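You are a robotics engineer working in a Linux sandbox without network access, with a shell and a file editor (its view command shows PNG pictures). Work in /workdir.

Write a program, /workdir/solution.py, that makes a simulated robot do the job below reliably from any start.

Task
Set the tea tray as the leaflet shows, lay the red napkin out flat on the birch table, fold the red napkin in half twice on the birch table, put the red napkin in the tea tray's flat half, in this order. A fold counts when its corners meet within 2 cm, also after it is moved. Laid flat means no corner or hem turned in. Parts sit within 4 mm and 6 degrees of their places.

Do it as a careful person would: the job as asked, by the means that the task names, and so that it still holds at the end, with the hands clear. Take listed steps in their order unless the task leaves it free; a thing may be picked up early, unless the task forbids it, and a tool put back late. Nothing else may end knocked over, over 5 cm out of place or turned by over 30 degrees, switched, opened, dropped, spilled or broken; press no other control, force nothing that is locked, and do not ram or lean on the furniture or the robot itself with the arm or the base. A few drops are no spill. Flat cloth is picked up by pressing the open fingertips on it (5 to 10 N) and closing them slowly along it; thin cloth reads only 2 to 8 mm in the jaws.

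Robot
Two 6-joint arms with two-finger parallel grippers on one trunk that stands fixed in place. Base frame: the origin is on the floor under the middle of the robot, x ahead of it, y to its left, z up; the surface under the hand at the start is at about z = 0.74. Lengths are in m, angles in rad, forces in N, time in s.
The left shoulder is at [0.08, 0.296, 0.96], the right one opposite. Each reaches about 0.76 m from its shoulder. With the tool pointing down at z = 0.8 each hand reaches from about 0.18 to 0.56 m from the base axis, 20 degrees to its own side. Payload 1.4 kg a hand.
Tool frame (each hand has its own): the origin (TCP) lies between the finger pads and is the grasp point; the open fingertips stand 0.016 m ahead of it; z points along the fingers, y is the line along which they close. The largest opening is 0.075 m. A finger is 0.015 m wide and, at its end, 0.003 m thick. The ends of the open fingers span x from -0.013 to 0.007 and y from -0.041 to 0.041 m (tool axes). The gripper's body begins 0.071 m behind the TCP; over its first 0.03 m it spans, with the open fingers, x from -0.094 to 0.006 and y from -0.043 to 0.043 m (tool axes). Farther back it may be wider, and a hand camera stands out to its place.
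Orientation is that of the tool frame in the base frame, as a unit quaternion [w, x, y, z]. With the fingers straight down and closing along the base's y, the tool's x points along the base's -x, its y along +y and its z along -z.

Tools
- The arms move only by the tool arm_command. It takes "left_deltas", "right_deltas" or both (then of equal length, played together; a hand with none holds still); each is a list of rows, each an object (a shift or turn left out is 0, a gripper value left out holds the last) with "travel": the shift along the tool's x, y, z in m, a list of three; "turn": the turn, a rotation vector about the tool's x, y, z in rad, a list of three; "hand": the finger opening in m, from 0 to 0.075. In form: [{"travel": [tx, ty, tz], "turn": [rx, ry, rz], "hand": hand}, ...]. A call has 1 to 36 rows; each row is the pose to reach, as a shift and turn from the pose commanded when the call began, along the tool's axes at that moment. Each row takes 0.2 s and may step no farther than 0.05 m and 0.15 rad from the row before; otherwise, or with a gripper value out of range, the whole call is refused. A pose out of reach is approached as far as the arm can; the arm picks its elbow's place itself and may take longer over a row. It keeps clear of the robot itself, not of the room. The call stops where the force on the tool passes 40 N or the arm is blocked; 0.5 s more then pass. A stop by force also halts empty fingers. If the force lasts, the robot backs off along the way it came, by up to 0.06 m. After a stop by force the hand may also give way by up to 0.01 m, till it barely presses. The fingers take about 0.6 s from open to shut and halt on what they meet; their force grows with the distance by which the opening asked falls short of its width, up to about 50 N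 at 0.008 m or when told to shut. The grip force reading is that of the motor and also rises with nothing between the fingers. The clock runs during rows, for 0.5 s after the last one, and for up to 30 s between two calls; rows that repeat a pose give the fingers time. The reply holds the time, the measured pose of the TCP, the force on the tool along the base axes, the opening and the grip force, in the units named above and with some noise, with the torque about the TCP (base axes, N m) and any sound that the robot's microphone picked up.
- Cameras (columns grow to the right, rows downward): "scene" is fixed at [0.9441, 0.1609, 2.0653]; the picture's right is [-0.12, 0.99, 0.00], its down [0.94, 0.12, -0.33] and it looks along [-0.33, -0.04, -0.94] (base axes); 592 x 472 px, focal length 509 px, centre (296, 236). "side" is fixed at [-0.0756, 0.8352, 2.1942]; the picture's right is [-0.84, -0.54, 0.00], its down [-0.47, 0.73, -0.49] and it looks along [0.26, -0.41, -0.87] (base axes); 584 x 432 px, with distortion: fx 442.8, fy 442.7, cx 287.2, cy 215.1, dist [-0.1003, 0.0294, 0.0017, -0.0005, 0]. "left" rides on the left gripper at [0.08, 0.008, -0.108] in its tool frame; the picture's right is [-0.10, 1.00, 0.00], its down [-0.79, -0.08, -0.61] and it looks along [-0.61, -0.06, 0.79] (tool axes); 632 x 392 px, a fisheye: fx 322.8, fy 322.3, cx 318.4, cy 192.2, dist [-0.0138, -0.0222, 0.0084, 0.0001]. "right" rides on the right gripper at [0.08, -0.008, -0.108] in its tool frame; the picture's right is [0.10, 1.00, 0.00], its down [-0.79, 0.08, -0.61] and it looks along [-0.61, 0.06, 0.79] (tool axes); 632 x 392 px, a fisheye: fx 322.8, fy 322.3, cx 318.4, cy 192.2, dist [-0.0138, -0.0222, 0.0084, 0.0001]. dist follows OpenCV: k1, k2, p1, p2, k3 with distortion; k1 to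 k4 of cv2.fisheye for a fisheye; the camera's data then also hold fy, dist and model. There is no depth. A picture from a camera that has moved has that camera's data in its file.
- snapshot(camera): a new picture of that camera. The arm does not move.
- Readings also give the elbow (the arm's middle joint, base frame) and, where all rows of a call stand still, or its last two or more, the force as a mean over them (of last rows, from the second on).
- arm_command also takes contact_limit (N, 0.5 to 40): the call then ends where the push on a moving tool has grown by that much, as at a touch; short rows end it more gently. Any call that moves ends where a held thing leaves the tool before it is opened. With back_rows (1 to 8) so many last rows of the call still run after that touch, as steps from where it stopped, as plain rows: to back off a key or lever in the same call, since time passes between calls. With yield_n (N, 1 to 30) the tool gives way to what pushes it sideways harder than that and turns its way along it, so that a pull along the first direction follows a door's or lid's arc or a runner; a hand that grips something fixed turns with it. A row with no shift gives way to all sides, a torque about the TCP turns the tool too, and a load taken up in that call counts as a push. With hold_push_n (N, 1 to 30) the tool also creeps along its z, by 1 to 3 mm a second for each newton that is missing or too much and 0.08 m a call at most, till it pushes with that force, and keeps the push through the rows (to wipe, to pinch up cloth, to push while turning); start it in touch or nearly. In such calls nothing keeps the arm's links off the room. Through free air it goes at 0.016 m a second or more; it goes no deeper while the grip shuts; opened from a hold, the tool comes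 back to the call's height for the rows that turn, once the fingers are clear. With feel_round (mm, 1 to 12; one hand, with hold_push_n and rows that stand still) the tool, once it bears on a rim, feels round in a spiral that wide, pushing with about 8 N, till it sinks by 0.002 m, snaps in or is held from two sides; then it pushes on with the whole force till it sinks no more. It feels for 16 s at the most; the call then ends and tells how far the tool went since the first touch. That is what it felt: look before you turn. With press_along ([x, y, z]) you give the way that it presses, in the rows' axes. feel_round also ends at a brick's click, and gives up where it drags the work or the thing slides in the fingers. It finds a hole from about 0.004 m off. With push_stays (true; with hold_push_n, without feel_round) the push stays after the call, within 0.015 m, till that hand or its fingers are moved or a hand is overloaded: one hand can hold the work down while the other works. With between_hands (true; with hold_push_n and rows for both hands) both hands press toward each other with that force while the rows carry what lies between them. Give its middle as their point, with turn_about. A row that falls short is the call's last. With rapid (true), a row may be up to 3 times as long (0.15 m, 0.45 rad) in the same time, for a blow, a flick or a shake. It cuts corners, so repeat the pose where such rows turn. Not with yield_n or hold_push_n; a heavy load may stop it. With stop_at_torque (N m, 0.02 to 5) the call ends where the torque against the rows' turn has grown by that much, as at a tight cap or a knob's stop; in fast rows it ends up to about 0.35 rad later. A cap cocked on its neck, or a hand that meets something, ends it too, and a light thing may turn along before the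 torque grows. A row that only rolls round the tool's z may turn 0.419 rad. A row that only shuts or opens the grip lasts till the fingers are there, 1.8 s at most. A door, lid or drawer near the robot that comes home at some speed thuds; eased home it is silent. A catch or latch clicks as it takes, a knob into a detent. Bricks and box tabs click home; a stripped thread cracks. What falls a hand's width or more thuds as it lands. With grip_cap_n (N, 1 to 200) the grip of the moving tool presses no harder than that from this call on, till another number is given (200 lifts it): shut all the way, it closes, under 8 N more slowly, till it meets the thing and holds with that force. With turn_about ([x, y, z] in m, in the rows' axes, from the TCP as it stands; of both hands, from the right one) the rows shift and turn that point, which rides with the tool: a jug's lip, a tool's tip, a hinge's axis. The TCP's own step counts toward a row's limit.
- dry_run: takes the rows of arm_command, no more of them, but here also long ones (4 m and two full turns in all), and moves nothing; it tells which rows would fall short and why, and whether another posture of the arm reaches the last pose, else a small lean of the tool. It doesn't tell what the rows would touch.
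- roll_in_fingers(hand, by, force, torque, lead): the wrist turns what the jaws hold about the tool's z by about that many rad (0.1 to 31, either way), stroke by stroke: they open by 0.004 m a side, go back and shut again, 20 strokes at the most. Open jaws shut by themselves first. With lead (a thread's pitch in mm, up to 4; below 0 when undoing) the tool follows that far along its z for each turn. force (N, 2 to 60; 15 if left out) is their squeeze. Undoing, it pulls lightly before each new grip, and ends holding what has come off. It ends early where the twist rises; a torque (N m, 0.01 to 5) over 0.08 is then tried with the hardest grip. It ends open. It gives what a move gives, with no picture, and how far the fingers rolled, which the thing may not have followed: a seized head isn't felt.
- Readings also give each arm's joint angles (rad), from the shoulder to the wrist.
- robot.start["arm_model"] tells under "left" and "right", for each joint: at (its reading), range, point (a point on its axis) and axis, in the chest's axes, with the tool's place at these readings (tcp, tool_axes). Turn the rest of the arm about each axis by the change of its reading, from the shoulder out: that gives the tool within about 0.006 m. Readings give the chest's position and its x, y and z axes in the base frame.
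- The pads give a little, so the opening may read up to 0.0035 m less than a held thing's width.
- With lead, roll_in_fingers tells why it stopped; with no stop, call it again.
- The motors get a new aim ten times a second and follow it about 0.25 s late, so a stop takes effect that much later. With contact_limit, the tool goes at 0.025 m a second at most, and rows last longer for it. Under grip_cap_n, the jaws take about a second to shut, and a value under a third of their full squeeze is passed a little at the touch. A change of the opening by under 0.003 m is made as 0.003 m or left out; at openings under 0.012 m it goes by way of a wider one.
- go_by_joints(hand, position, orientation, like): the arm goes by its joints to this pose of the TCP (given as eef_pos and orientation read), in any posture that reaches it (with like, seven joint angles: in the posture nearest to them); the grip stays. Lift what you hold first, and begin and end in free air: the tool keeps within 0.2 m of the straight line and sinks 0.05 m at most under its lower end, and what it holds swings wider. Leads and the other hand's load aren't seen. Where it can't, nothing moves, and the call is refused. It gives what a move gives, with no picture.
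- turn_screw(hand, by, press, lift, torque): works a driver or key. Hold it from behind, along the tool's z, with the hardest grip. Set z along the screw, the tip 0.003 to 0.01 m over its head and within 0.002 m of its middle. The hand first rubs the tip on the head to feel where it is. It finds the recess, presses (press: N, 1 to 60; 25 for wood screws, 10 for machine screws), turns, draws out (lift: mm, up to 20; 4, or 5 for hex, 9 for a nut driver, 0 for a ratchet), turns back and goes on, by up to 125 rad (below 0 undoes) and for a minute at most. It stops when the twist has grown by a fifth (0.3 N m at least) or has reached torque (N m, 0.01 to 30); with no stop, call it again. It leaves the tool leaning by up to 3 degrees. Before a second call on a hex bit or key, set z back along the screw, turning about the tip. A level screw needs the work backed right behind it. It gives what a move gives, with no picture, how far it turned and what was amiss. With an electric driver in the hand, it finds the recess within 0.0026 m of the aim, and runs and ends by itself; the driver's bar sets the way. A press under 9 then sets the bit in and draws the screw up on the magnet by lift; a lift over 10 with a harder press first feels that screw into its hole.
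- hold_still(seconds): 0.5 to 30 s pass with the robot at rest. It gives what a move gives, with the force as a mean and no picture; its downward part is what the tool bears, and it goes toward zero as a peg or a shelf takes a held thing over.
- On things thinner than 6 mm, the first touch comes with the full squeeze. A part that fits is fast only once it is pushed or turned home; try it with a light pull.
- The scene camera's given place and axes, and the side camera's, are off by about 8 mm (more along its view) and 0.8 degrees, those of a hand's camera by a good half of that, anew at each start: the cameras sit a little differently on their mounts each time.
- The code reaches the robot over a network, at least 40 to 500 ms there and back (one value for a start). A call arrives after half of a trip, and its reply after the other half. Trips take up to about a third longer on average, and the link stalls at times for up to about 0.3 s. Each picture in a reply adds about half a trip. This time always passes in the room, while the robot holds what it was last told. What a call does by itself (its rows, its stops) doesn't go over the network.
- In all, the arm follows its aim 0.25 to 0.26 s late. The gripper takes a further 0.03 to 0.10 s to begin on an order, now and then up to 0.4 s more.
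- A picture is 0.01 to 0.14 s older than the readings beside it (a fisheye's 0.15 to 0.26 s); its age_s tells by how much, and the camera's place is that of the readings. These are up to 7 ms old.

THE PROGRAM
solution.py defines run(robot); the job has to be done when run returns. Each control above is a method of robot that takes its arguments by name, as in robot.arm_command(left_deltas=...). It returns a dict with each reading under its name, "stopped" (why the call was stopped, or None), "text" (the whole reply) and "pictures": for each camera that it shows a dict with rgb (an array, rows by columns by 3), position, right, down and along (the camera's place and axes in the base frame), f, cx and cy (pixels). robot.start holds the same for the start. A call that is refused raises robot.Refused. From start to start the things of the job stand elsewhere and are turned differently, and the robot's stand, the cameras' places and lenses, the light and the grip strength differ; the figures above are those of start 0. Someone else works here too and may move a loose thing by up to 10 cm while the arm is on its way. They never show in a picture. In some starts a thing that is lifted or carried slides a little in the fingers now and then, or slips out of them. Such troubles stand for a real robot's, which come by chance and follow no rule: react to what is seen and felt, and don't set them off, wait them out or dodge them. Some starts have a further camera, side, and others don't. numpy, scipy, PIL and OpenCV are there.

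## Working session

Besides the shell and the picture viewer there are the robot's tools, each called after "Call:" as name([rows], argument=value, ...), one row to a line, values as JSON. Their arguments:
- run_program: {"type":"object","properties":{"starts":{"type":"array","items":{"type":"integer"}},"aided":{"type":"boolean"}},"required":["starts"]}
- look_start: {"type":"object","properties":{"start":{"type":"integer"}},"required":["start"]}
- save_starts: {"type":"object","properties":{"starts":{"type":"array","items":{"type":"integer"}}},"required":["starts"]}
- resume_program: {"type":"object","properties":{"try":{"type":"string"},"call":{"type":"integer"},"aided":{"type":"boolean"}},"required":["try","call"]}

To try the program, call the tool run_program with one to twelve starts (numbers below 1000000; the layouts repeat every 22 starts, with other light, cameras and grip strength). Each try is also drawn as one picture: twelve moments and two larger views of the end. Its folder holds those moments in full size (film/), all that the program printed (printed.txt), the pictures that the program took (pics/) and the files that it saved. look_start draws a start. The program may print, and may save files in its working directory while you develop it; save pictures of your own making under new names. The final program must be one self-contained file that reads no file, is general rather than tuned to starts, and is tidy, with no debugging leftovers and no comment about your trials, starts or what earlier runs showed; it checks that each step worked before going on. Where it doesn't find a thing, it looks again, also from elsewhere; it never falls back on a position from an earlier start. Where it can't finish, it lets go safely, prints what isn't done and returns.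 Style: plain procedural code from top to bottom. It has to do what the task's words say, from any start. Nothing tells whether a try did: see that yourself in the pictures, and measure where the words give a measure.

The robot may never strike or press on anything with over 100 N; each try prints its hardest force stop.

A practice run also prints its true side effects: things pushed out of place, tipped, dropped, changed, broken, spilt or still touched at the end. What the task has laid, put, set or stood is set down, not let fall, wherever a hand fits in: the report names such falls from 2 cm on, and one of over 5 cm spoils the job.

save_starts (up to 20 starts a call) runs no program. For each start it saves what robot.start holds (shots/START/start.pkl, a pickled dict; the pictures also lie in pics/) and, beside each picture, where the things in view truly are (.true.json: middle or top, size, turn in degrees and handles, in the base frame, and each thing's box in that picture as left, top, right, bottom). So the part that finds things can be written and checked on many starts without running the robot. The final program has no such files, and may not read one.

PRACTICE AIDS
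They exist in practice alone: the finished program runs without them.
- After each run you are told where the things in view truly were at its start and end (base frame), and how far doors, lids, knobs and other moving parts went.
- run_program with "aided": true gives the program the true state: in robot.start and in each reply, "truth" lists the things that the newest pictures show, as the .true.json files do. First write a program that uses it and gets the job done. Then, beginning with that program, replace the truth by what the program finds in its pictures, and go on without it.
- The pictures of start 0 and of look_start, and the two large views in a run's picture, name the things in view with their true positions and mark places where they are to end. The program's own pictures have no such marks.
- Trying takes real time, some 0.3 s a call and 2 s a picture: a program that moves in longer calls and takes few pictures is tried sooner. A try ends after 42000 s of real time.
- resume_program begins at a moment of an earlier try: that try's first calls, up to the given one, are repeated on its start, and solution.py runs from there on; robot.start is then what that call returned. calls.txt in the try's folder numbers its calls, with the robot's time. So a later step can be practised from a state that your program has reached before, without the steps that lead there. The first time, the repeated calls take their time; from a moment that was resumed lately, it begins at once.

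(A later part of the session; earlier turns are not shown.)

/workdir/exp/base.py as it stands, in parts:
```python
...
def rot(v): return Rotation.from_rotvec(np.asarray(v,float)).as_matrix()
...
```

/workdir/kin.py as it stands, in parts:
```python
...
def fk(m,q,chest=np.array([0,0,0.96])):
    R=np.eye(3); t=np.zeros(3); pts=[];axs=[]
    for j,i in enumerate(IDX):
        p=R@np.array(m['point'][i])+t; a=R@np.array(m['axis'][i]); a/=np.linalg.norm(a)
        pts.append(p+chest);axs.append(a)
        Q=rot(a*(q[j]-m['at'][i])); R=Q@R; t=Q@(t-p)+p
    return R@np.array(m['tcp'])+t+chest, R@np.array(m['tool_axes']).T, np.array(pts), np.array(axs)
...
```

```bash
cd /workdir; python3 -c "
import pickle
for run in ('004_start5','004_start3','004_start13'):
  L=pickle.load(open(f'runs/{run}/log.pkl','rb'))
  for i,e in enumerate(L):
    if e[0]=='move':
        x=[l for l in e[1]['text'].split('\n') if not l.startswith(('left_','right_','chest','t:','left joints allow','right joints allow'))]
        if x: print(run,i,x,e[1]['left_joint angles'], e[1]['left_eef_pos'],e[2]['left'][0])
"; head -8 runs/004_start5/printed.txt; ls -la --time-style=full-iso runs/004*/{solution.py,log.pkl}
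```

```text
004_start5 2 ['left hand out of reach, approached as far as the arm can: row 7 (row 7: joint 4 at its end (1 is at the shoulder); short by 0.019 m and 0.017 rad)'] [-0.279, 0.572, 0.0, 1.126, 1.518, 1.597, -0.286] [0.3949, 0.4136, 0.9741] [0.51 0.36 0.96]
004_start5 47 ["left hand out of reach, approached as far as the arm can: row 5 (row 5: the arm would meet the robot's body; short by 0.003 m and 0.087 rad)"] [-0.382, -0.248, 0.0, 2.784, 0.01, 1.396, -0.255] [0.2923, 0.3741, 0.8263] [0.39495786 0.31887087 0.82029434]
004_start3 2 ['left hand out of reach, approached as far as the arm can: row 6 (row 6: joint 4 at its end (1 is at the shoulder); short by 0.019 m and 0.035 rad)'] [-0.108, 0.595, 0.0, 1.162, 1.518, 1.581, -0.094] [0.4017, 0.3432, 0.9598] [0.41 0.36 0.96]
004_start3 47 ['stops so far: 1, the hardest at 54 N', "stopped in row 8 (left hand): the force on the tool passed its limit at 54 N (the readings are from after the stop) (hand on the robot's body); the commanded pose is now the measured one"] [-0.045, -0.18, 0.0, 2.786, -0.086, 1.606, 0.035] [0.3128, 0.3156, 0.8185] [0.3300548  0.33073037 0.82029434]
004_start3 49 ['stops so far: 1, the hardest at 54 N'] [-0.113, 0.119, 0.0, 2.002, 0.801, 1.571, 0.012] [0.3588, 0.3339, 0.9011] [0.35  0.333 0.9  ]
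004_start3 50 ['stops so far: 1, the hardest at 54 N'] [0.244, 0.019, 0.0, 2.1, 0.84, 1.56, -0.012] [0.3176, 0.2344, 0.9033] [0.315 0.234 0.9  ]
004_start3 51 ['stops so far: 1, the hardest at 54 N'] [0.253, 0.08, 0.0, 2.211, 0.679, 1.56, -0.007] [0.3137, 0.233, 0.8623] [0.315 0.234 0.858]
004_start3 53 ['stops so far: 1, the hardest at 54 N'] [0.25, -0.461, 0.0, 2.838, 0.042, 1.555, -0.002] [0.2932, 0.2378, 0.8518] [0.29556645 0.23902986 0.85029434]
004_start3 55 ['stops so far: 1, the hardest at 54 N'] [0.253, 0.009, 0.0, 2.114, 0.803, 1.569, 0.002] [0.3218, 0.2318, 0.9022] [0.315 0.234 0.9  ]
004_start3 56 ['stops so far: 1, the hardest at 54 N'] [0.52, 0.129, 0.0, 1.986, 0.846, 1.564, -0.005] [0.3151, 0.1528, 0.9021] [0.315 0.154 0.9  ]
004_start3 57 ['stops so far: 1, the hardest at 54 N'] [0.524, 0.216, 0.0, 2.119, 0.632, 1.564, -0.003] [0.3133, 0.1527, 0.8472] [0.315 0.154 0.842]
004_start3 59 ['stops so far: 1, the hardest at 54 N'] [0.52, -0.227, 0.0, 2.786, -0.14, 1.559, -0.002] [0.2945, 0.1634, 0.8363] [0.29757937 0.16397416 0.83429434]
004_start3 61 ['stops so far: 1, the hardest at 54 N'] [0.517, 0.127, 0.0, 1.981, 0.817, 1.571, 0.0] [0.324, 0.1505, 0.9036] [0.315 0.154 0.9  ]
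004_start3 62 ['stops so far: 1, the hardest at 54 N'] [0.719, 0.286, 0.0, 1.778, 0.892, 1.566, -0.002] [0.3151, 0.0755, 0.906] [0.315 0.077 0.9  ]
004_start3 63 ['stops so far: 1, the hardest at 54 N'] [0.719, 0.414, 0.0, 1.962, 0.595, 1.566, 0.0] [0.3131, 0.0774, 0.8228] [0.315 0.077 0.816]
004_start3 65 ['stops so far: 1, the hardest at 54 N'] [0.721, 0.086, 0.0, 2.658, -0.319, 1.566, 0.003] [0.298, 0.0898, 0.8103] [0.29988917 0.09021457 0.80829434]
004_start3 67 ['stops so far: 1, the hardest at 54 N'] [0.719, 0.284, 0.0, 1.785, 0.848, 1.573, -0.002] [0.3223, 0.0708, 0.905] [0.315 0.077 0.9  ]
004_start13 2 ['left hand out of reach, approached as far as the arm can: row 7 (row 7: joint 4 at its end (1 is at the shoulder); short by 0.01 m and 0.017 rad)'] [-0.311, 0.672, 0.0, 1.037, 1.52, 1.602, -0.323] [0.4089, 0.4324, 0.9569] [0.469 0.364 0.96 ]
004_start13 47 ["left hand out of reach, approached as far as the arm can: row 5 (row 5: the arm would meet the robot's body; short by 0.005 m and 0.14 rad)"] [-0.365, -0.077, 0.0, 2.702, -0.019, 1.405, -0.272] [0.3077, 0.3777, 0.812] [0.35493619 0.30936305 0.82029434]
0 t 4.5 left [0.3949 0.4136 0.9741] err mm [-115.1   53.6   14.1] deg [ 0.2 -5.4 -0.5] F [-8.1, -2.8, -3.2] w 0.075 0.1
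1 t 6.6 left [0.4486 0.4345 0.9008] err mm [-111.4   54.5   20.8] deg [ 0.9 -4.2  0.6] F [0.0, -0.8, 2.9] w 0.075 0.0
2 t 8.6 left [0.3978 0.3339 0.9134] err mm [-112.2   53.9   13.4] deg [ 0.  -3.9 -0.3] F [7.2, 0.8, 0.9] w 0.075 0.2
3 t 11.2 left [0.3965 0.5368 0.9158] err mm [-113.5   56.8   15.8] deg [ 1.2 -4.9 -0.3] F [-7.4, -5.4, -2.6] w 0.075 0.1
4 t 14.7 left [0.3972 0.2821 0.9133] err mm [-112.8   52.1   13.3] deg [-0.1 -4.3  0.7] F [-3.6, 0.3, -1.2] w 0.075 0.0
5 t 17.7 left [0.4785 0.4357 0.8818] err mm [-111.5   55.7   21.8] deg [ 1.2 -4.2  0.1] F [-1.7, -0.2, 2.3] w 0.075 0.0
6 t 19.5 left [0.5374 0.475  0.8762] err mm [-112.6   55.    26.2] deg [ 0.9 -3.6  0.1] F [-6.5, -3.5, 0.6] w 0.075 0.0
7 t 21.4 left [0.5445 0.3939 0.8367] err mm [-105.5   53.9   26.7] deg [ 0.2 -4.3 -0.4] F [-0.4, 0.1, 3.6] w 0.075 0.0
-rw-r--r-- 1 agent agent 24231243 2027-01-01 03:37:17.051054559 +0000 runs/004_start13/log.pkl
-rw-r--r-- 1 agent agent     3880 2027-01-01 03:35:45.563372837 +0000 runs/004_start13/solution.py
-rw-r--r-- 1 agent agent 24230219 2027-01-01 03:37:24.011054852 +0000 runs/004_start3/log.pkl
-rw-r--r-- 1 agent agent     3880 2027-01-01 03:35:44.369667683 +0000 runs/004_start3/solution.py
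-rw-r--r-- 1 agent agent 24234915 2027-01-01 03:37:07.687433857 +0000 runs/004_start5/log.pkl
-rw-r--r-- 1 agent agent     3880 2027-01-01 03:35:45.262127062 +0000 runs/004_start5/solution.py
```

```bash
cd /workdir; ls runs/004_start13/film; python3 -c "
import cv2
print(cv2.imread('runs/004_start13/film.png').shape, cv2.imread('runs/004_start13/film/'+sorted(__import__('os').listdir('runs/004_start13/film'))[3]).shape)"
```

```text
00_0s.png
01_13s.png
02_20s.png
03_32s.png
04_44s.png
05_51s.png
06_62s.png
07_68s.png
08_79s.png
09_91s.png
10_97s.png
11_97s.png
(1000, 1280, 3) (400, 640, 3)
```

View /workdir/runs/004_start13/film.png

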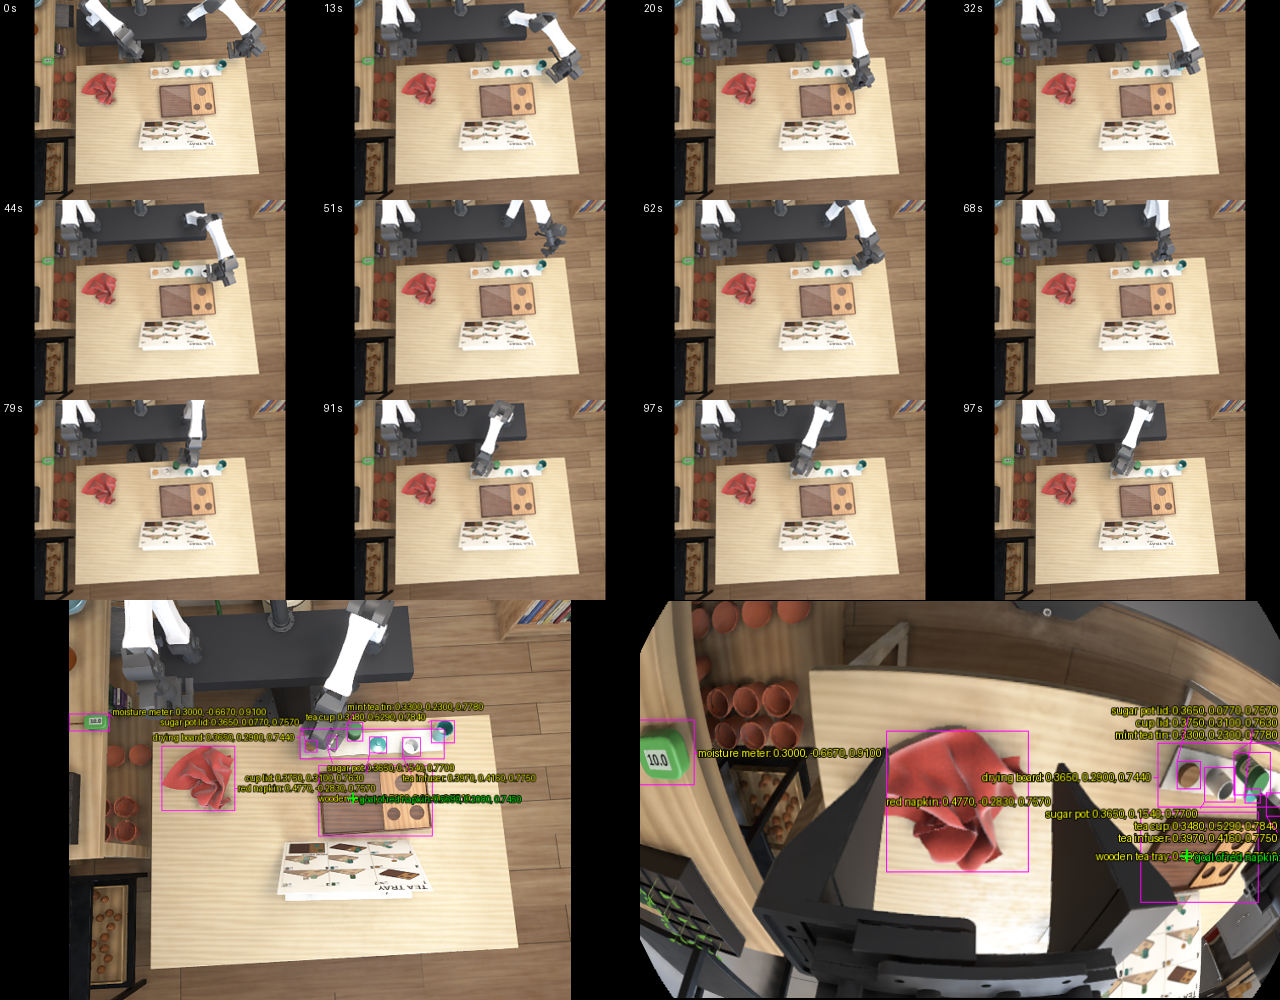

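```bash
cd /workdir; cat > tl.py <<'E'
import pickle,cv2,numpy as np,glob,json
np.set_printoptions(precision=4,suppress=True,linewidth=160)
def load(run):
    return pickle.load(open(glob.glob(f'runs/{run}*/log.pkl')[0],'rb'))
def snaps(run): return [e for e in load(run) if e[0]=='snap']
def sheet(ims,name,cols=3,scale=1,labels=None):
    ims=[np.ascontiguousarray(i[:,:,::-1]) for i in ims]
    h=max(i.shape[0] for i in ims); w=max(i.shape[1] for i in ims)
    out=np.zeros((h*((len(ims)+cols-1)//cols),w*cols,3),np.uint8)
    for k,i in enumerate(ims):
        cv2.putText(i,str(labels[k] if labels else k),(5,20),0,0.6,(0,255,255),2)
        out[k//cols*h:k//cols*h+i.shape[0],k%cols*w:k%cols*w+i.shape[1]]=i
    cv2.imwrite('v/'+name+'.png',cv2.resize(out,None,fx=scale,fy=scale,interpolation=cv2.INTER_AREA if scale<1 else cv2.INTER_CUBIC))
E
python3 -c "
from tl import *
s=snaps('004_start3')
sheet([e[2]['rgb'][:300,130:530] for e in s[15:27]],'a',4)
sheet([s[i][2]['rgb'] for i in (0,1,3,5,6,7,8,10,11)],'b',3,0.85)
"
```

```text
(no output)
```

View /workdir/v/a.png

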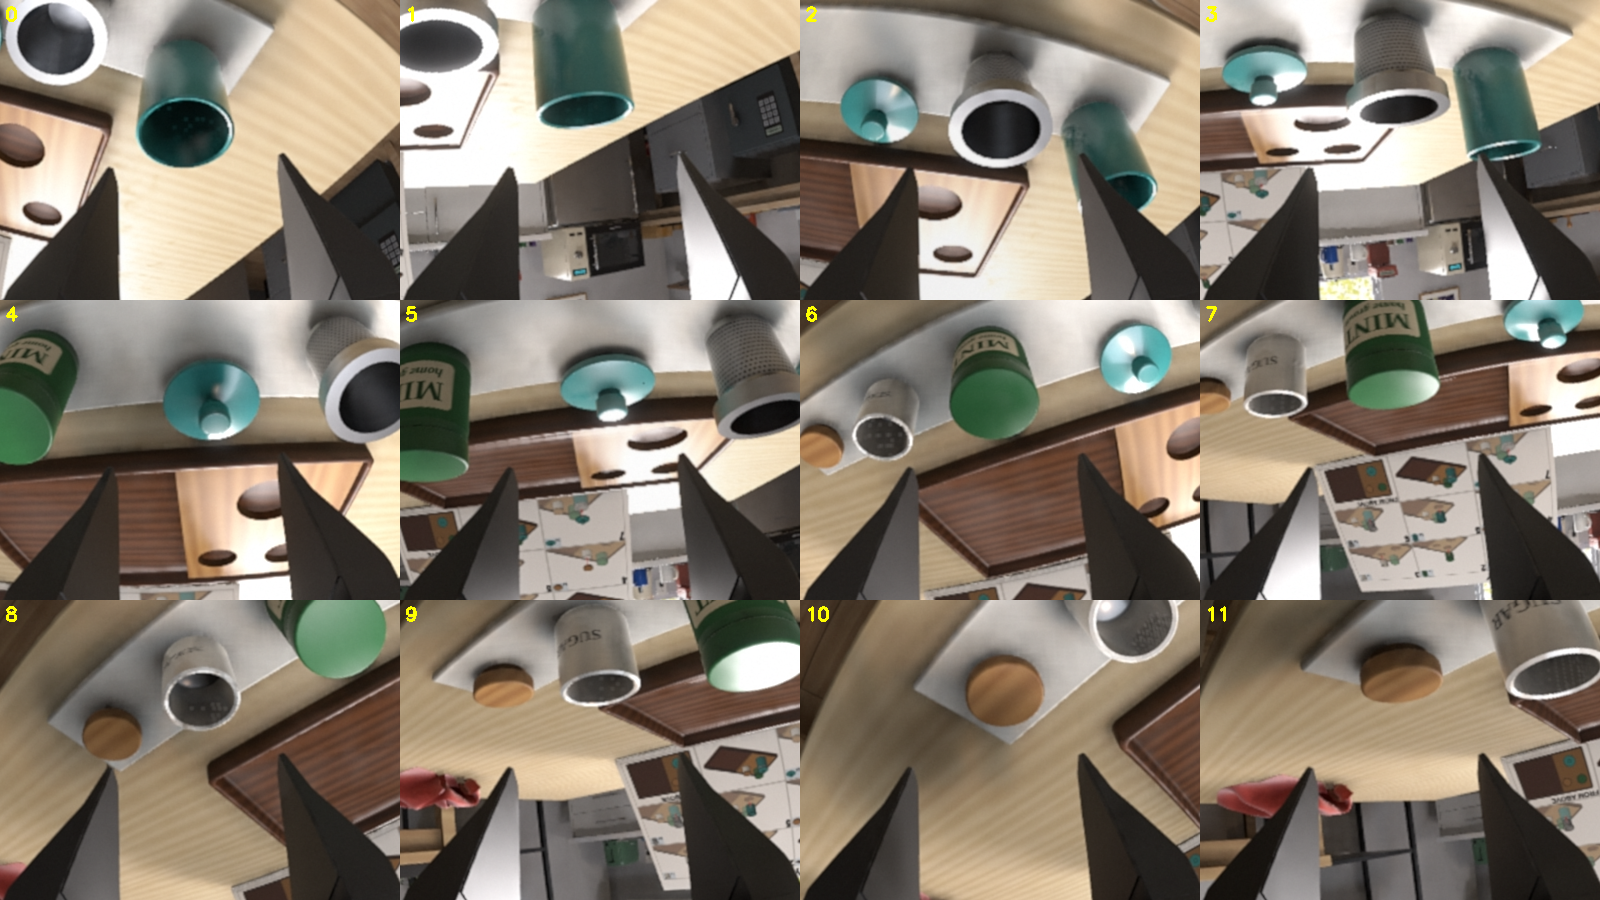

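View /workdir/v/b.png

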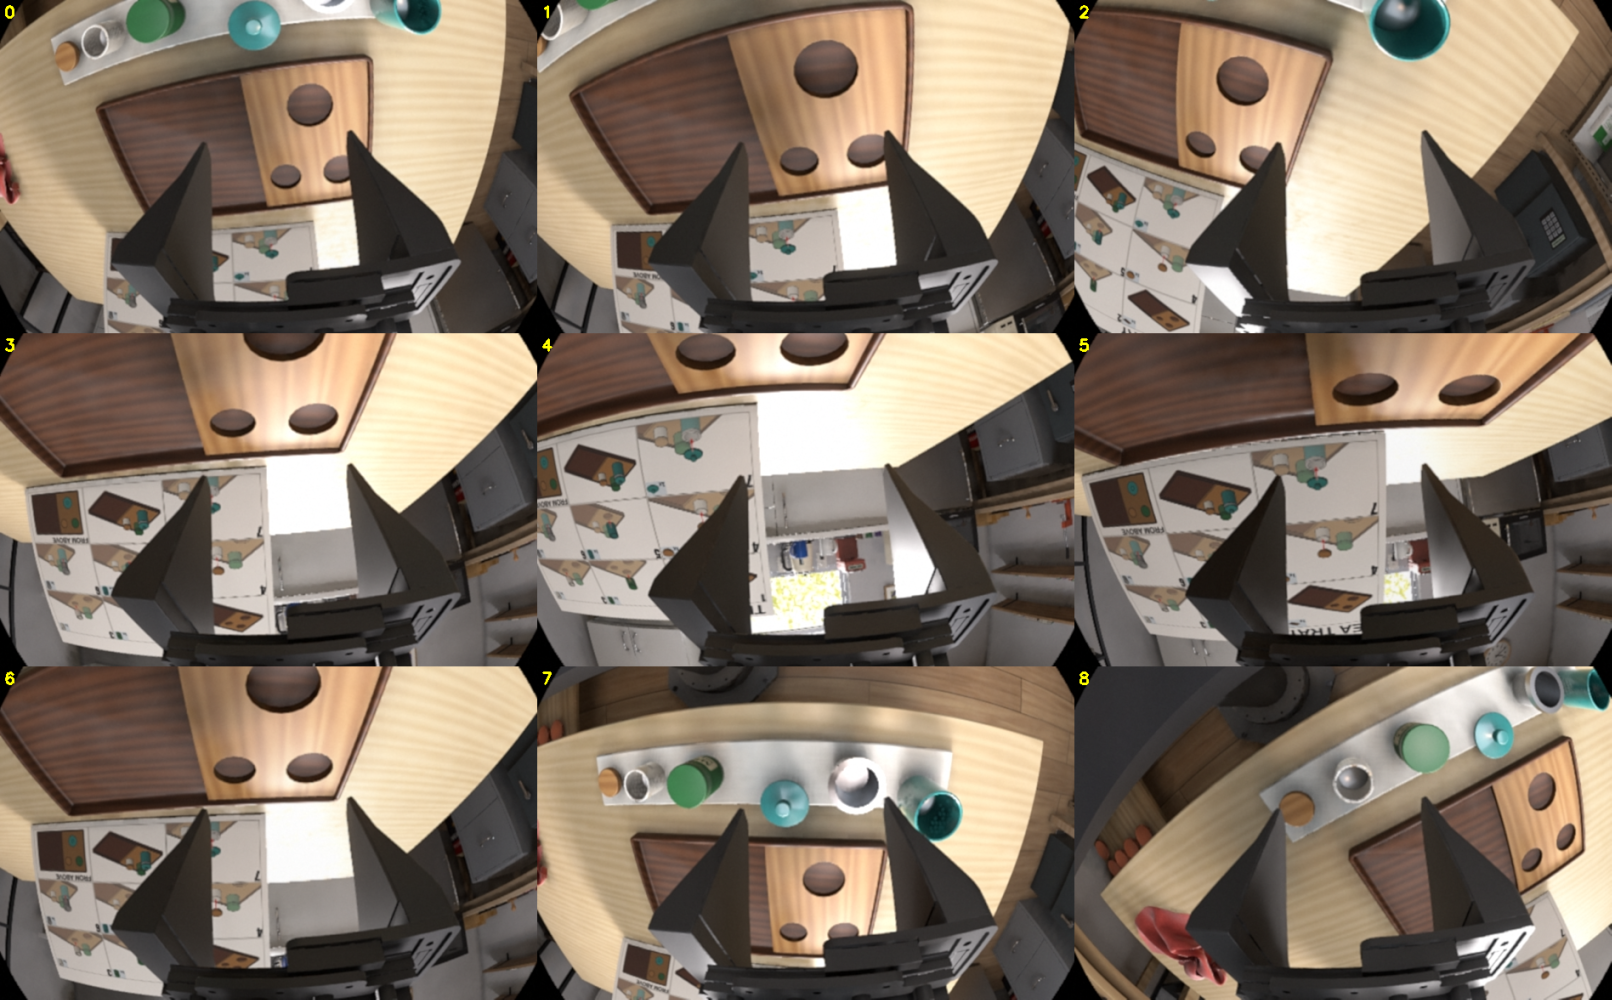

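```bash
cd /workdir
cat > vis.py <<'E'
import numpy as np,cv2
from kin import rot
from scipy.spatial.transform import Rotation
def cam_of(pic):
    R=np.array([pic['right'],pic['down'],pic['along']],float).T
    u,_,vt=np.linalg.svd(R)
    return dict(p=np.array(pic['position'],float),R=u@vt,f=np.array([pic['f'],pic.get('fy',pic['f'])]),c=np.array([pic['cx'],pic['cy']]),dist=pic.get('dist'),model=pic.get('model'),rgb=pic['rgb'])
def project(cam,P):
    X=(np.asarray(P,float)-cam['p'])@cam['R']
    if cam['model']=='fisheye':
        r=np.hypot(X[...,0],X[...,1])+1e-12; th=np.arctan2(r,X[...,2]); k=cam['dist']; t2=np.minimum(th*th,2.2)
        xy=X[...,:2]*(th*(1+t2*(k[0]+t2*(k[1]+t2*(k[2]+t2*k[3]))))/r)[...,None]
    else:
        xy=X[...,:2]/np.maximum(X[...,2:],1e-6)
        if cam['dist'] is not None:
            k1,k2,p1,p2,k3=cam['dist']; x,y=xy[...,0],xy[...,1]; r2=x*x+y*y; g=1+r2*(k1+r2*(k2+r2*k3))
            xy=np.stack([x*g+2*p1*x*y+p2*(r2+2*x*x),y*g+p1*(r2+2*y*y)+2*p2*x*y],-1)
    return xy*cam['f']+cam['c']-0.5
def topview(cam,x0,x1,y0,y1,z,res=0.001):
    X,Y=np.meshgrid(np.arange(x1,x0,-res),np.arange(y1,y0,-res),indexing='ij')
    uv=project(cam,np.stack([X,Y,np.full_like(X,z)],-1)).astype(np.float32)
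    return cv2.remap(cam['rgb'],uv[...,0],uv[...,1],cv2.INTER_CUBIC)
E
python3 -c "
from tl import *; from vis import *
ims=[]
for i,c in ((5,(0.61,0.28)),(3,(0.51,0.28)),(18,(0.51,0.28))):
    s=pickle.load(open(f'shots/{i}/start.pkl','rb'))
    ims.append(topview(cam_of(s['pictures']['scene']),c[0]-0.27,c[0]+0.15,c[1]-0.25,c[1]+0.25,0.755))
s=snaps('004_start3')
for i in (0,1,10): ims.append(topview(cam_of(s[i][2]),0.51-0.27,0.51+0.15,0.28-0.25,0.28+0.25,0.755))
for im in ims:
    cv2.rectangle(im,(65,40),(435,260),(0,255,0),1)
sheet(ims,'a',3)
"
```

```text
(no output)
```

View /workdir/v/a.png

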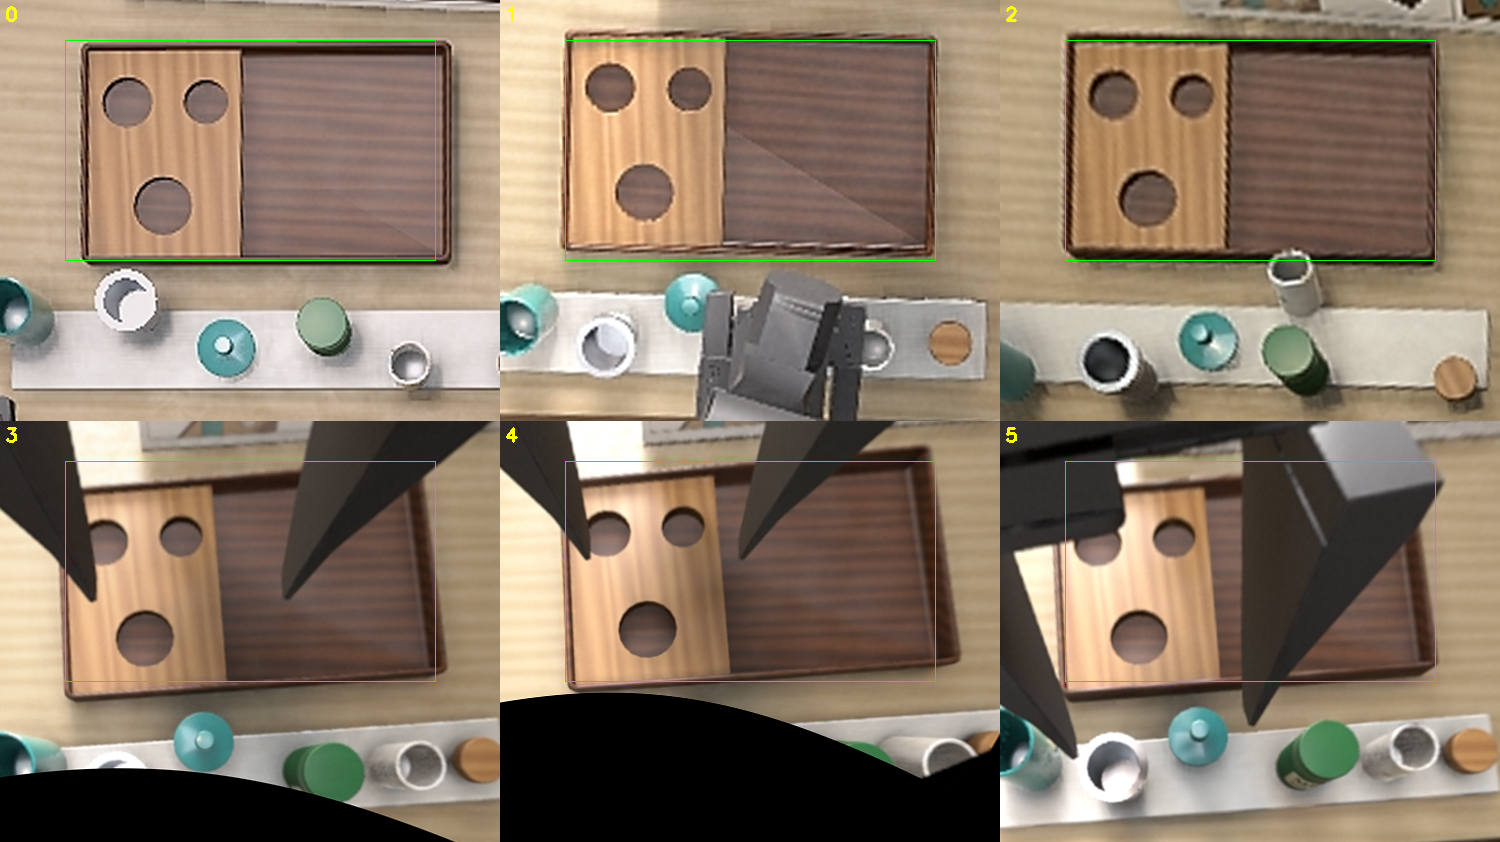

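```bash
cd /workdir; cat >> vis.py <<'E'
def sample(img,uv):
    uv=np.asarray(uv,np.float32); sh=uv.shape[:-1]; uv=uv.reshape(-1,uv.shape[-2],2)
    return cv2.remap(img,uv[...,0],uv[...,1],cv2.INTER_LINEAR,borderMode=cv2.BORDER_REPLICATE).reshape(sh+img.shape[2:])
def find_edges(img,uv,nrm,reach,pol):
    """pol: (n,3) colour direction of the step along nrm, or zeros for any"""
    s=np.arange(-reach-1.5,reach+1.51,0.5); tan=nrm[:,::-1]*[1,-1]
    pts=uv[:,None]+s[None,:,None]*nrm[:,None]
    prof=sum(sample(img,pts+k*tan[:,None]) for k in(-1,0,1))/3
    g=(prof[:,4:]-prof[:,:-4]); s=s[2:-2]
    sc=np.where(np.any(pol!=0,1)[:,None],np.einsum('nsc,nc->ns',g,pol),np.linalg.norm(g,axis=2)/1.7)
    peak=(sc[:,1:-1]>=sc[:,:-2])&(sc[:,1:-1]>sc[:,2:])
    v=np.where(peak,np.minimum(sc[:,1:-1],60+0.2*(sc[:,1:-1]-60))*np.exp(-0.5*(s[1:-1]/(0.8*reach))**2),0)
    k=v.argmax(1)+1; i=np.arange(len(k)); a,b,c=sc[i,k-1],sc[i,k],sc[i,k+1]
    off=s[k]+0.25*(a-c)/np.minimum(a-2*b+c,-1e-6)
    return off,np.where(v.max(1)>0,b,0)
def hand_mask(cam,side='left'):
    h,w=cam['rgb'].shape[:2]
    m=np.zeros((h,w),np.uint8); cv2.circle(m,(int(cam['c'][0]),int(cam['c'][1])),325,1,-1)
    m[:3]=0;m[-3:]=0;m[:,:3]=0;m[:,-3:]=0
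    poly=np.array([(240,155),(256,172),(258,340),(330,310),(415,305),(402,160),(412,142),(550,290),(545,330),(520,392),(170,392),(122,320),(128,295)])
    cv2.fillPoly(m,[poly],0); m=cv2.erode(m,np.ones((9,9),np.uint8))
    return m
E
cat > ba.py <<'E'
from tl import *; from vis import *
from scipy.optimize import least_squares
import sys
G0=dict(zi=0.014,x1=.051,y1=.139,r1=.025,x2=.051,y2=.061,r2=.022,x3=-.053,y3=.104,r3=.029,ye=.025,wx=.102,wy=.177,ox=.11,oy=.185,zr=.022)
def tray_edges(g,eye):
    P=[];N=[];K=[]
    def seg(a,b,n,k):
        a,b=np.array(a),np.array(b); t=np.linspace(0,1,24)[:,None]; P.append(a+(b-a)*t);N.append(np.tile(n,(24,1)));K.extend([k]*24)
    a=np.linspace(0,2*np.pi,40,endpoint=False); u=np.c_[np.cos(a),np.sin(a),0*a]
    for i in '123':
        P.append(np.array([g['x'+i],g['y'+i],g['zi']])+u*g['r'+i]);N.append(u);K.extend([int(i)]*40)
    seg((-.09,g['ye'],g['zi']),(.09,g['ye'],g['zi']),(0,1,0),4)
    for s in(-1,1):
        seg((s*g['wx'],.035,g['zr'] if s*eye[0]>.102 else g['zi']),(s*g['wx'],.165,g['zr'] if s*eye[0]>.102 else g['zi']),(-s,0,0),5)
        z=0 if s*eye[0]>.11 else g['zr']; seg((s*g['ox'],-.17,z),(s*g['ox'],.17,z),(s,0,0),6)
        z=0 if s*eye[1]>.185 else g['zr']; seg((-.095,s*g['oy'],z),(.095,s*g['oy'],z),(0,s,0),7)
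    z=g['zr'] if eye[1]>.177 else g['zi']; seg((-.09,g['wy'],z),(.09,g['wy'],z),(0,-1,0),8)
    return np.vstack(P),np.vstack(N).astype(float),np.array(K)
def moved(cam,x): return dict(cam,p=cam['p']+x[:3],R=rot(x[3:6])@cam['R'])
def template(res):
    X,Y=np.meshgrid(np.arange(.13,-.13,-res),np.arange(.205,-.205,-res),indexing='ij'); T=np.ones_like(X)
    T[(abs(X)<.11)&(abs(Y)<.185)]=0; T[(abs(X)<.102)&(Y>.025)&(Y<.177)]=0.7
    for i in '123': T[np.hypot(X-G0['x'+i],Y-G0['y'+i])<G0['r'+i]]=0
    return X,Y,T
def coarse(cam,mask):
    # cam in tray frame; planar correction
    X,Y,T=template(0.008); gray=cv2.GaussianBlur(cam['rgb'].astype(np.float32)[...,0],(0,0),2); gray=np.minimum(gray,200); best=(-1,None)
    P=np.stack([X,Y,0*X+.014],-1).reshape(-1,3); T=T.ravel(); mask=mask.astype(np.float32)
    for yaw in np.radians(np.arange(-8,8.1,2)):
        d=np.array([(a,b,0) for a in np.arange(-.06,.061,.006) for b in np.arange(-.042,.043,.006)])
        uv=project(cam,(P@rot([0,0,yaw]).T)[None]+d[:,None]); v=sample(gray,uv); w=sample(mask,uv)
        n=w.sum(1,keepdims=True)+1e-9; v=v-(v*w).sum(1,keepdims=True)/n; t=T-(T*w).sum(1,keepdims=True)/n
        c=(v*t*w).sum(1)/np.sqrt((v*v*w).sum(1)*(t*t*w).sum(1)+1e-9)*(n[:,0]>200)
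        if c.max()>best[0]: best=(c.max(),yaw,d[c.argmax()])
    Q=rot([0,0,best[1]]).T
    return dict(cam,p=Q@(cam['p']-best[2]),R=Q@cam['R']),best[0]
def measure(cam,g,img,mask,reach):
    P,N,K=tray_edges(g,cam['p']); uv=project(cam,P); T=np.cross(N,[0,0,1.])
    t=project(cam,P+T*1e-4)-uv; n=t[:,::-1]*[1,-1]; n/=np.linalg.norm(n,axis=1)[:,None]
    n*=np.sign(((project(cam,P+N*1e-4)-uv)*n).sum(1))[:,None]
    off,st=find_edges(img,uv,n,reach,np.tile([.5,.5,0],(len(P),1)))
    ok=(sample(mask.astype(np.float32),uv[None])[0]>.99)&(st>8)
    return uv+off[:,None]*n,n,ok,K
def fit(cam,g,mask,prior):
    img=cam['rgb'].astype(np.float32)
    for reach in(10,7,5,3,3,2):
        q,n,ok,K=measure(cam,g,img,mask,reach); P=tray_edges(g,cam['p'])[0]
        def res(x):
            c=moved(cam,x); return np.r_[((project(c,P)-q)*n).sum(1)[ok],(c['p']-prior['p'])/.03,Rotation.from_matrix(c['R']@prior['R'].T).as_rotvec()/.1]
        r=least_squares(res,np.zeros(6),loss='cauchy',f_scale=reach/4,x_scale=.01); cam=moved(cam,r.x)
    return cam,(q,n,ok,K),r
def to_tray(cam,t):
    Q=rot([0,0,np.radians(t['yaw']+90)]).T; return dict(cam,p=Q@(cam['p']-np.r_[t['centre'][:2],.74]),R=Q@cam['R'])
def draw(cam,P):
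    im=cv2.resize(cam['rgb'],None,fx=1,fy=1)
    for u in project(cam,P): cv2.circle(im,tuple(int(round(a)) for a in u),1,(0,255,0),-1)
    return im
if __name__=='__main__':
    out=[];ims=[]
    for run in('004_start3','004_start5','004_start13'):
        L=load(run); t=[a for a in L[0][1]['truth'] if a['name']=='wooden tea tray'][0]
        for k,e in enumerate(snaps(run)[:15]):
            c0=to_tray(cam_of(e[2]),t); mask=hand_mask(c0)
            c,sc=coarse(c0,mask); c,m,r=fit(c,G0,mask,c0)
            inl=(abs(r.fun[:-6])<1).sum()
            print(run,k,round(sc,2),m[2].sum(),inl,np.round((c['p']-c0['p'])*1e3,1),np.round(np.degrees(Rotation.from_matrix(c['R']@c0['R'].T).as_rotvec()),1))
            out.append((run,k,c0,c,mask,inl,e[3],t))
    pickle.dump(out,open('v/ba.pkl','wb'))
E
python3 ba.py
```

```text
004_start3 0 0.64 209 200 [-6.7  1.7 -5.8] [ 0.8 -3.2 -4. ]
004_start3 1 0.62 213 207 [-7.7  0.7 -4. ] [ 1.6 -2.8 -3.9]
004_start3 2 0.7 175 155 [-7.5 -4.3 -3.9] [ 1.2 -2.9 -3.8]
004_start3 3 0.63 186 163 [-11.6   9.2  -8.6] [ 1.2 -2.5 -3.7]
004_start3 4 0.69 210 179 [-6.3 -4.6 -3.3] [ 0.4 -3.3 -3.7]
004_start3 5 0.67 184 156 [-8.3  1.   1.2] [ 2.8 -2.4 -2.8]
004_start3 6 0.75 95 85 [-4.2  5.2  2.2] [ 2.5 -1.9 -3.9]
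004_start3 7 0.68 157 126 [-7.1 -2.2  1. ] [ 2.6 -3.1 -2.5]
004_start3 8 0.67 195 162 [-7.8  1.4 -1. ] [ 2.6 -2.5 -3.5]
004_start3 9 0.63 263 237 [-8.   2.8 -4.3] [ 1.5 -2.9 -4. ]
004_start3 10 0.54 146 132 [-12.5   2.8  -8.6] [ 0.7 -3.6 -4.2]
004_start3 11 0.64 242 208 [-11.   -5.4 -11.2] [-1.4 -3.7 -4. ]
004_start3 12 0.66 236 222 [-10.   -3.8  -8. ] [-0.6 -3.8 -3.7]
004_start3 13 0.55 227 211 [-8.3 -5.3 -1.6] [ 0.6 -4.2 -2.8]
004_start3 14 0.63 210 201 [-6.9  1.8 -5.7] [ 0.8 -3.1 -3.9]
004_start5 0 0.61 226 208 [1.  2.1 4.8] [ 1.8 -1.1  0.8]
004_start5 1 0.49 77 54 [-56.3  50.2  35.1] [ 1.7  1.1 -2.9]
004_start5 2 0.47 190 188 [-3.2 -4.3  9.8] [ 1.9 -0.3  1.8]
004_start5 3 0.45 137 97 [-28.   19.1  -9.1] [-2.6  0.6  1.9]
004_start5 4 0.45 175 143 [-3.7 -1.8 10.6] [ 1.5 -0.9  1.6]
004_start5 5 0.56 120 97 [-33.9  -4.4   2.2] [ 0.2 -0.8  2.9]
004_start5 6 0.73 188 164 [-6.7 -4.7  6.3] [-0.3 -0.2  2.2]
004_start5 7 0.75 201 177 [-6.8 -4.2  6.1] [-0.8 -0.5  2.2]
004_start5 8 0.54 132 96 [-32.7  -4.4   1.7] [ 0.4 -0.5  2.8]
004_start5 9 0.46 117 91 [-30.7  10.6 -16.5] [-1.6 -1.5  2.7]
004_start5 10 0.5 40 34 [-30.3  22.8  18.6] [ 2.   0.9 -0.9]
004_start5 11 0.63 51 47 [-225.7    1.9   32.3] [ -1.4 -14.2  -5.4]
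004_start5 12 0.64 41 33 [-85.2   0.7   6.1] [ 0.3 -2.1  2.7]
004_start5 13 0.43 242 207 [-10.3  -0.6   6.9] [ 0.  -1.2  2.3]
004_start5 14 0.58 216 205 [0.7 2.1 7. ] [ 1.8 -0.5  1.3]
004_start13 0 0.55 232 217 [  8.1   1.2 -10.3] [-0.8  0.1 -0.1]
004_start13 1 0.5 66 54 [-74.6   7.4 -19.4] [-2.6 -3.3  6.7]
004_start13 2 0.4 172 131 [20.4  9.1 -7.7] [-1.8  1.8 -1. ]
004_start13 3 0.57 230 204 [ 8.1  5.1 -6.1] [-1.1  0.8  0.1]
004_start13 4 0.52 62 46 [-33.7  63.4 -33.5] [-3.9 -5.2 -4.8]
004_start13 5 0.63 215 179 [ 8.7 -0.6 -3.6] [-0.8  0.8  0.4]
004_start13 6 0.72 141 121 [ 8.7 -7.7  0. ] [0.  1.1 1.3]
004_start13 7 0.64 173 150 [10.2 -2.4 -2.8] [-0.9  0.5  0.3]
004_start13 8 0.56 80 55 [-25.5   4.9   7.4] [ 0.7 -0.5  2.3]
004_start13 9 0.53 80 54 [-50.6   1.8 -37.8] [-4.2 -3.9  5.7]
004_start13 10 0.68 86 68 [ 28.2  18.3 -16.6] [-2.6  1.9 -2.2]
004_start13 11 0.62 52 43 [ 11.4   6.  113.7] [-2.9  7.7  1.4]
004_start13 12 0.47 48 39 [-30.2  50.8  26.1] [-3.   3.5 -2.6]
004_start13 13 0.47 85 59 [-60.3  31.8  -1.8] [-3.4 -0.5  0.6]
004_start13 14 0.57 229 212 [ 7.6  0.8 -9.8] [-0.8  0.3  0.2]
```

```bash
cd /workdir; cat > ba2.py <<'E'
from ba import *
import kin
from scipy.sparse import lil_matrix
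out=[o for o in pickle.load(open('v/ba.pkl','rb')) if o[5]>=150]
keys=[k for k in G0 if k not in('ox','oy','zr')]; g=dict(G0); cams=[o[3] for o in out]
for it in range(3):
    ms=[measure(c,g,c['rgb'].astype(np.float32),o[4],2.5) for c,o in zip(cams,out)]
    def res(x):
        gg=dict(g,**{k:g[k]+x[i] for i,k in enumerate(keys)}); r=[]
        for j,(c,(q,n,ok,K)) in enumerate(zip(cams,ms)):
            y=x[len(keys)+7*j:][:7]
            r.append((((project(moved(c,y),tray_edges(gg,c['p'])[0])-q)*n).sum(1)+y[6]*100)[ok]); r.append([y[6]*100])
        return np.concatenate(r)
    A=lil_matrix((sum(m[2].sum()+1 for m in ms),len(keys)+7*len(cams))); A[:,:len(keys)]=1; a=0
    for j,m in enumerate(ms): A[a:a+m[2].sum()+1,len(keys)+7*j:len(keys)+7*j+7]=1; a+=m[2].sum()+1
    r=least_squares(res,np.zeros(A.shape[1]),loss='cauchy',f_scale=.4,x_scale=.001,jac_sparsity=A,max_nfev=30)
    g.update({k:g[k]+r.x[i] for i,k in enumerate(keys)}); cams=[moved(c,r.x[len(keys)+7*j:][:6]) for j,c in enumerate(cams)]
    print({k:round(float(v)*1e3,1) for k,v in g.items()},np.median(abs(r.fun)))
print('bias',r.x[len(keys)+6::7]*100)
K=np.concatenate([np.r_[m[3][m[2]],0] for m in ms])
for k in range(1,9): print(k,np.percentile(r.fun[K==k],[10,50,90]))
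pickle.dump((out,cams,g),open('v/ba2.pkl','wb'))
E
python3 ba2.py
cat > ba3.py <<'E'
from ba import *
import kin
out,cams,g=pickle.load(open('v/ba2.pkl','rb'))
for run in('004_start3','004_start5','004_start13'):
    m=load(run)[0][1]['arm_model']['left']
    D=[(o,c) for o,c in zip(out,cams) if o[0]==run]
    def res(x,pr=False):
        r=[]
        for o,c in D:
            q=np.array(o[6]['left_joint angles'])[kin.IDX]; p0,R0,_,_=kin.fk(m,q); p1,R1,_,_=kin.fk(m,q+x[:6])
            t=o[7]; Q=rot([0,0,np.radians(t['yaw']+90)]); T=np.r_[t['centre'][:2],.74]
            cp,cR=Q@o[2]['p']+T,Q@o[2]['R']
            mp,mR=R0.T@(cp-p0),R0.T@cR
            cp,cR=p1+R1@(mp+x[6:9]),R1@rot(x[9:12])@mR
            tp,tR=Q@c['p']+T,Q@c['R']
            e=np.r_[(tp-cp)*1e3,np.degrees(Rotation.from_matrix(tR@cR.T).as_rotvec())*3]
            r.append(e)
            if pr: print(o[1],np.round(e[:3],1),np.round(e[3:]/3,2),q)
        return np.r_[np.concatenate(r),x[:6]/.05,x[6:9]/.003,x[9:]/.006]
    r=least_squares(res,np.zeros(12)); print(run,np.degrees(r.x[:6]),r.x[6:9]*1e3,np.degrees(r.x[9:])); res(r.x,True)
E
python3 ba3.py
```

```text
{'zi': 14.0, 'x1': 50.7, 'y1': 139.7, 'r1': 24.6, 'x2': 50.7, 'y2': 60.5, 'r2': 21.8, 'x3': -52.9, 'y3': 104.1, 'r3': 29.0, 'ye': 25.4, 'wx': 102.8, 'wy': 178.9, 'ox': 110.0, 'oy': 185.0, 'zr': 22.0} 0.17524091567923275
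{'zi': 13.9, 'x1': 50.8, 'y1': 139.9, 'r1': 24.7, 'x2': 50.8, 'y2': 60.6, 'r2': 21.8, 'x3': -52.9, 'y3': 104.2, 'r3': 29.0, 'ye': 25.4, 'wx': 103.0, 'wy': 179.3, 'ox': 110.0, 'oy': 185.0, 'zr': 22.0} 0.17611057397359597
{'zi': 13.9, 'x1': 50.9, 'y1': 140.0, 'r1': 24.7, 'x2': 50.9, 'y2': 60.6, 'r2': 21.8, 'x3': -52.8, 'y3': 104.2, 'r3': 29.0, 'ye': 25.5, 'wx': 103.1, 'wy': 179.4, 'ox': 110.0, 'oy': 185.0, 'zr': 22.0} 0.17248897447295958
bias [-0.0054 -0.0007 -0.0104 -0.0039  0.0012  0.0007  0.0021 -0.0101 -0.0238 -0.0294 -0.0409 -0.0043 -0.0096 -0.0101  0.0078  0.0001 -0.0314 -0.0035  0.0051
 -0.0041  0.0067  0.0095  0.0056]
1 [-0.3231  0.0279  0.2896]
2 [-0.276   0.0193  0.313 ]
3 [-0.318   0.0295  0.3215]
4 [-0.2669 -0.0133  0.3111]
5 [-0.2878  0.0288  1.5219]
6 [-0.1701  0.1799  2.1806]
7 [-0.4126  0.0793  1.0894]
8 [-0.6511  0.0599  0.8918]
004_start3 [-1.552  -2.7297  4.1734 -4.9118  0.4964 -4.673 ] [  1.2215 -17.8375  -3.2116] [-0.1331  0.2246  0.5996]
0 [-1.   2.1 -1.3] [ 0.3  -0.04 -0.19] [-0.108  0.595  1.162  1.518  1.581 -0.094]
1 [-1.1  0.4 -1.6] [ 0.11  0.27 -0.18] [-0.148  0.668  1.311  1.138  1.573 -0.143]
2 [-1.7 -4.   1. ] [ 0.62  0.34 -0.05] [0.091 0.449 1.588 1.087 1.571 0.077]
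3 [-7.3 11.  -5.1] [-1.14 -0.07 -0.11] [-0.468  0.585  1.37   1.154  1.564  0.065]
4 [ 1.9 -7.3  1.3] [ 0.25  0.07 -0.05] [ 0.274  0.471  1.548  1.091  1.569 -0.241]
5 [-1.2  1.3  2.7] [-0.66  0.21 -0.01] [-0.152  0.424  1.812  0.454  1.581  0.01 ]
8 [-1.4  2.3  1.6] [-0.61  0.15 -0.41] [-0.166  0.408  1.775  0.579  1.573  0.019]
9 [-2.9  4.3  1.1] [-0.07  0.08 -0.32] [-0.187  0.431  1.408  1.265  1.573 -0.002]
11 [-5.2 -7.1 -4. ] [ 0.93 -1.13 -0.29] [0.478 0.476 1.461 1.522 1.545 0.115]
12 [-3.1 -4.9 -0.5] [ 0.16 -0.62  0.03] [0.496 0.239 1.967 0.925 1.574 0.134]
13 [-1.7 -5.   7.4] [-0.83 -0.24 -0.3 ] [ 0.552 -0.206  2.478  0.347  1.672  0.159]
14 [-1.1  2.3 -1.2] [ 0.34  0.03 -0.09] [-0.113  0.586  1.173  1.518  1.578 -0.105]
004_start5 [ 0.0671 -0.2301  0.8024 -1.1823  1.0696  1.6214] [  0.545    1.7107 -10.6875] [-0.3942 -0.0783 -0.0714]
0 [ 0.3  3.8 -3.1] [ 0.09 -0.68 -0.74] [-0.279  0.572  1.126  1.518  1.597 -0.286]
2 [-1.5 -2.8  2.2] [0.52 0.31 0.12] [-0.091  0.384  1.62   1.068  1.566 -0.094]
6 [ 1.1 -0.8  0.8] [-0.43  0.4   0.06] [-0.37   0.506  1.758  0.117  1.494 -0.075]
7 [ 1.  -1.   0.7] [-0.75  0.18  0.08] [-0.201  0.529  1.909 -0.07   1.541 -0.016]
13 [-3.5 -1.2  1.5] [-0.01 -0.41  0.16] [ 0.271 -0.401  2.595  0.361  1.566 -0.072]
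14 [-0.1  3.7 -0.8] [ 0.1  -0.11 -0.18] [-0.278  0.574  1.126  1.522  1.595 -0.271]
004_start13 [-0.0476  0.9705 -0.564   0.055  -0.7237  0.2375] [-6.1982  0.3947  3.6904] [-0.1859  0.2552 -0.0275]
0 [-0.5  1.7 -1.4] [-0.14 -0.44 -0.4 ] [-0.311  0.672  1.037  1.52   1.602 -0.323]
3 [0.6 1.5 1.6] [-0.25  0.55 -0.14] [-0.63   0.798  1.021  1.255  1.539 -0.11 ]
5 [-0.2 -1.6  0.5] [-0.    0.35  0.35] [-0.356  0.517  1.677  0.464  1.485 -0.164]
7 [ 0.8 -1.9  0.5] [-0.2  -0.06  0.44] [-0.232  0.623  1.838 -0.075  1.524 -0.047]
14 [-1.   1.1 -1. ] [-0.15 -0.24 -0.18] [-0.309  0.668  1.042  1.518  1.604 -0.302]
```

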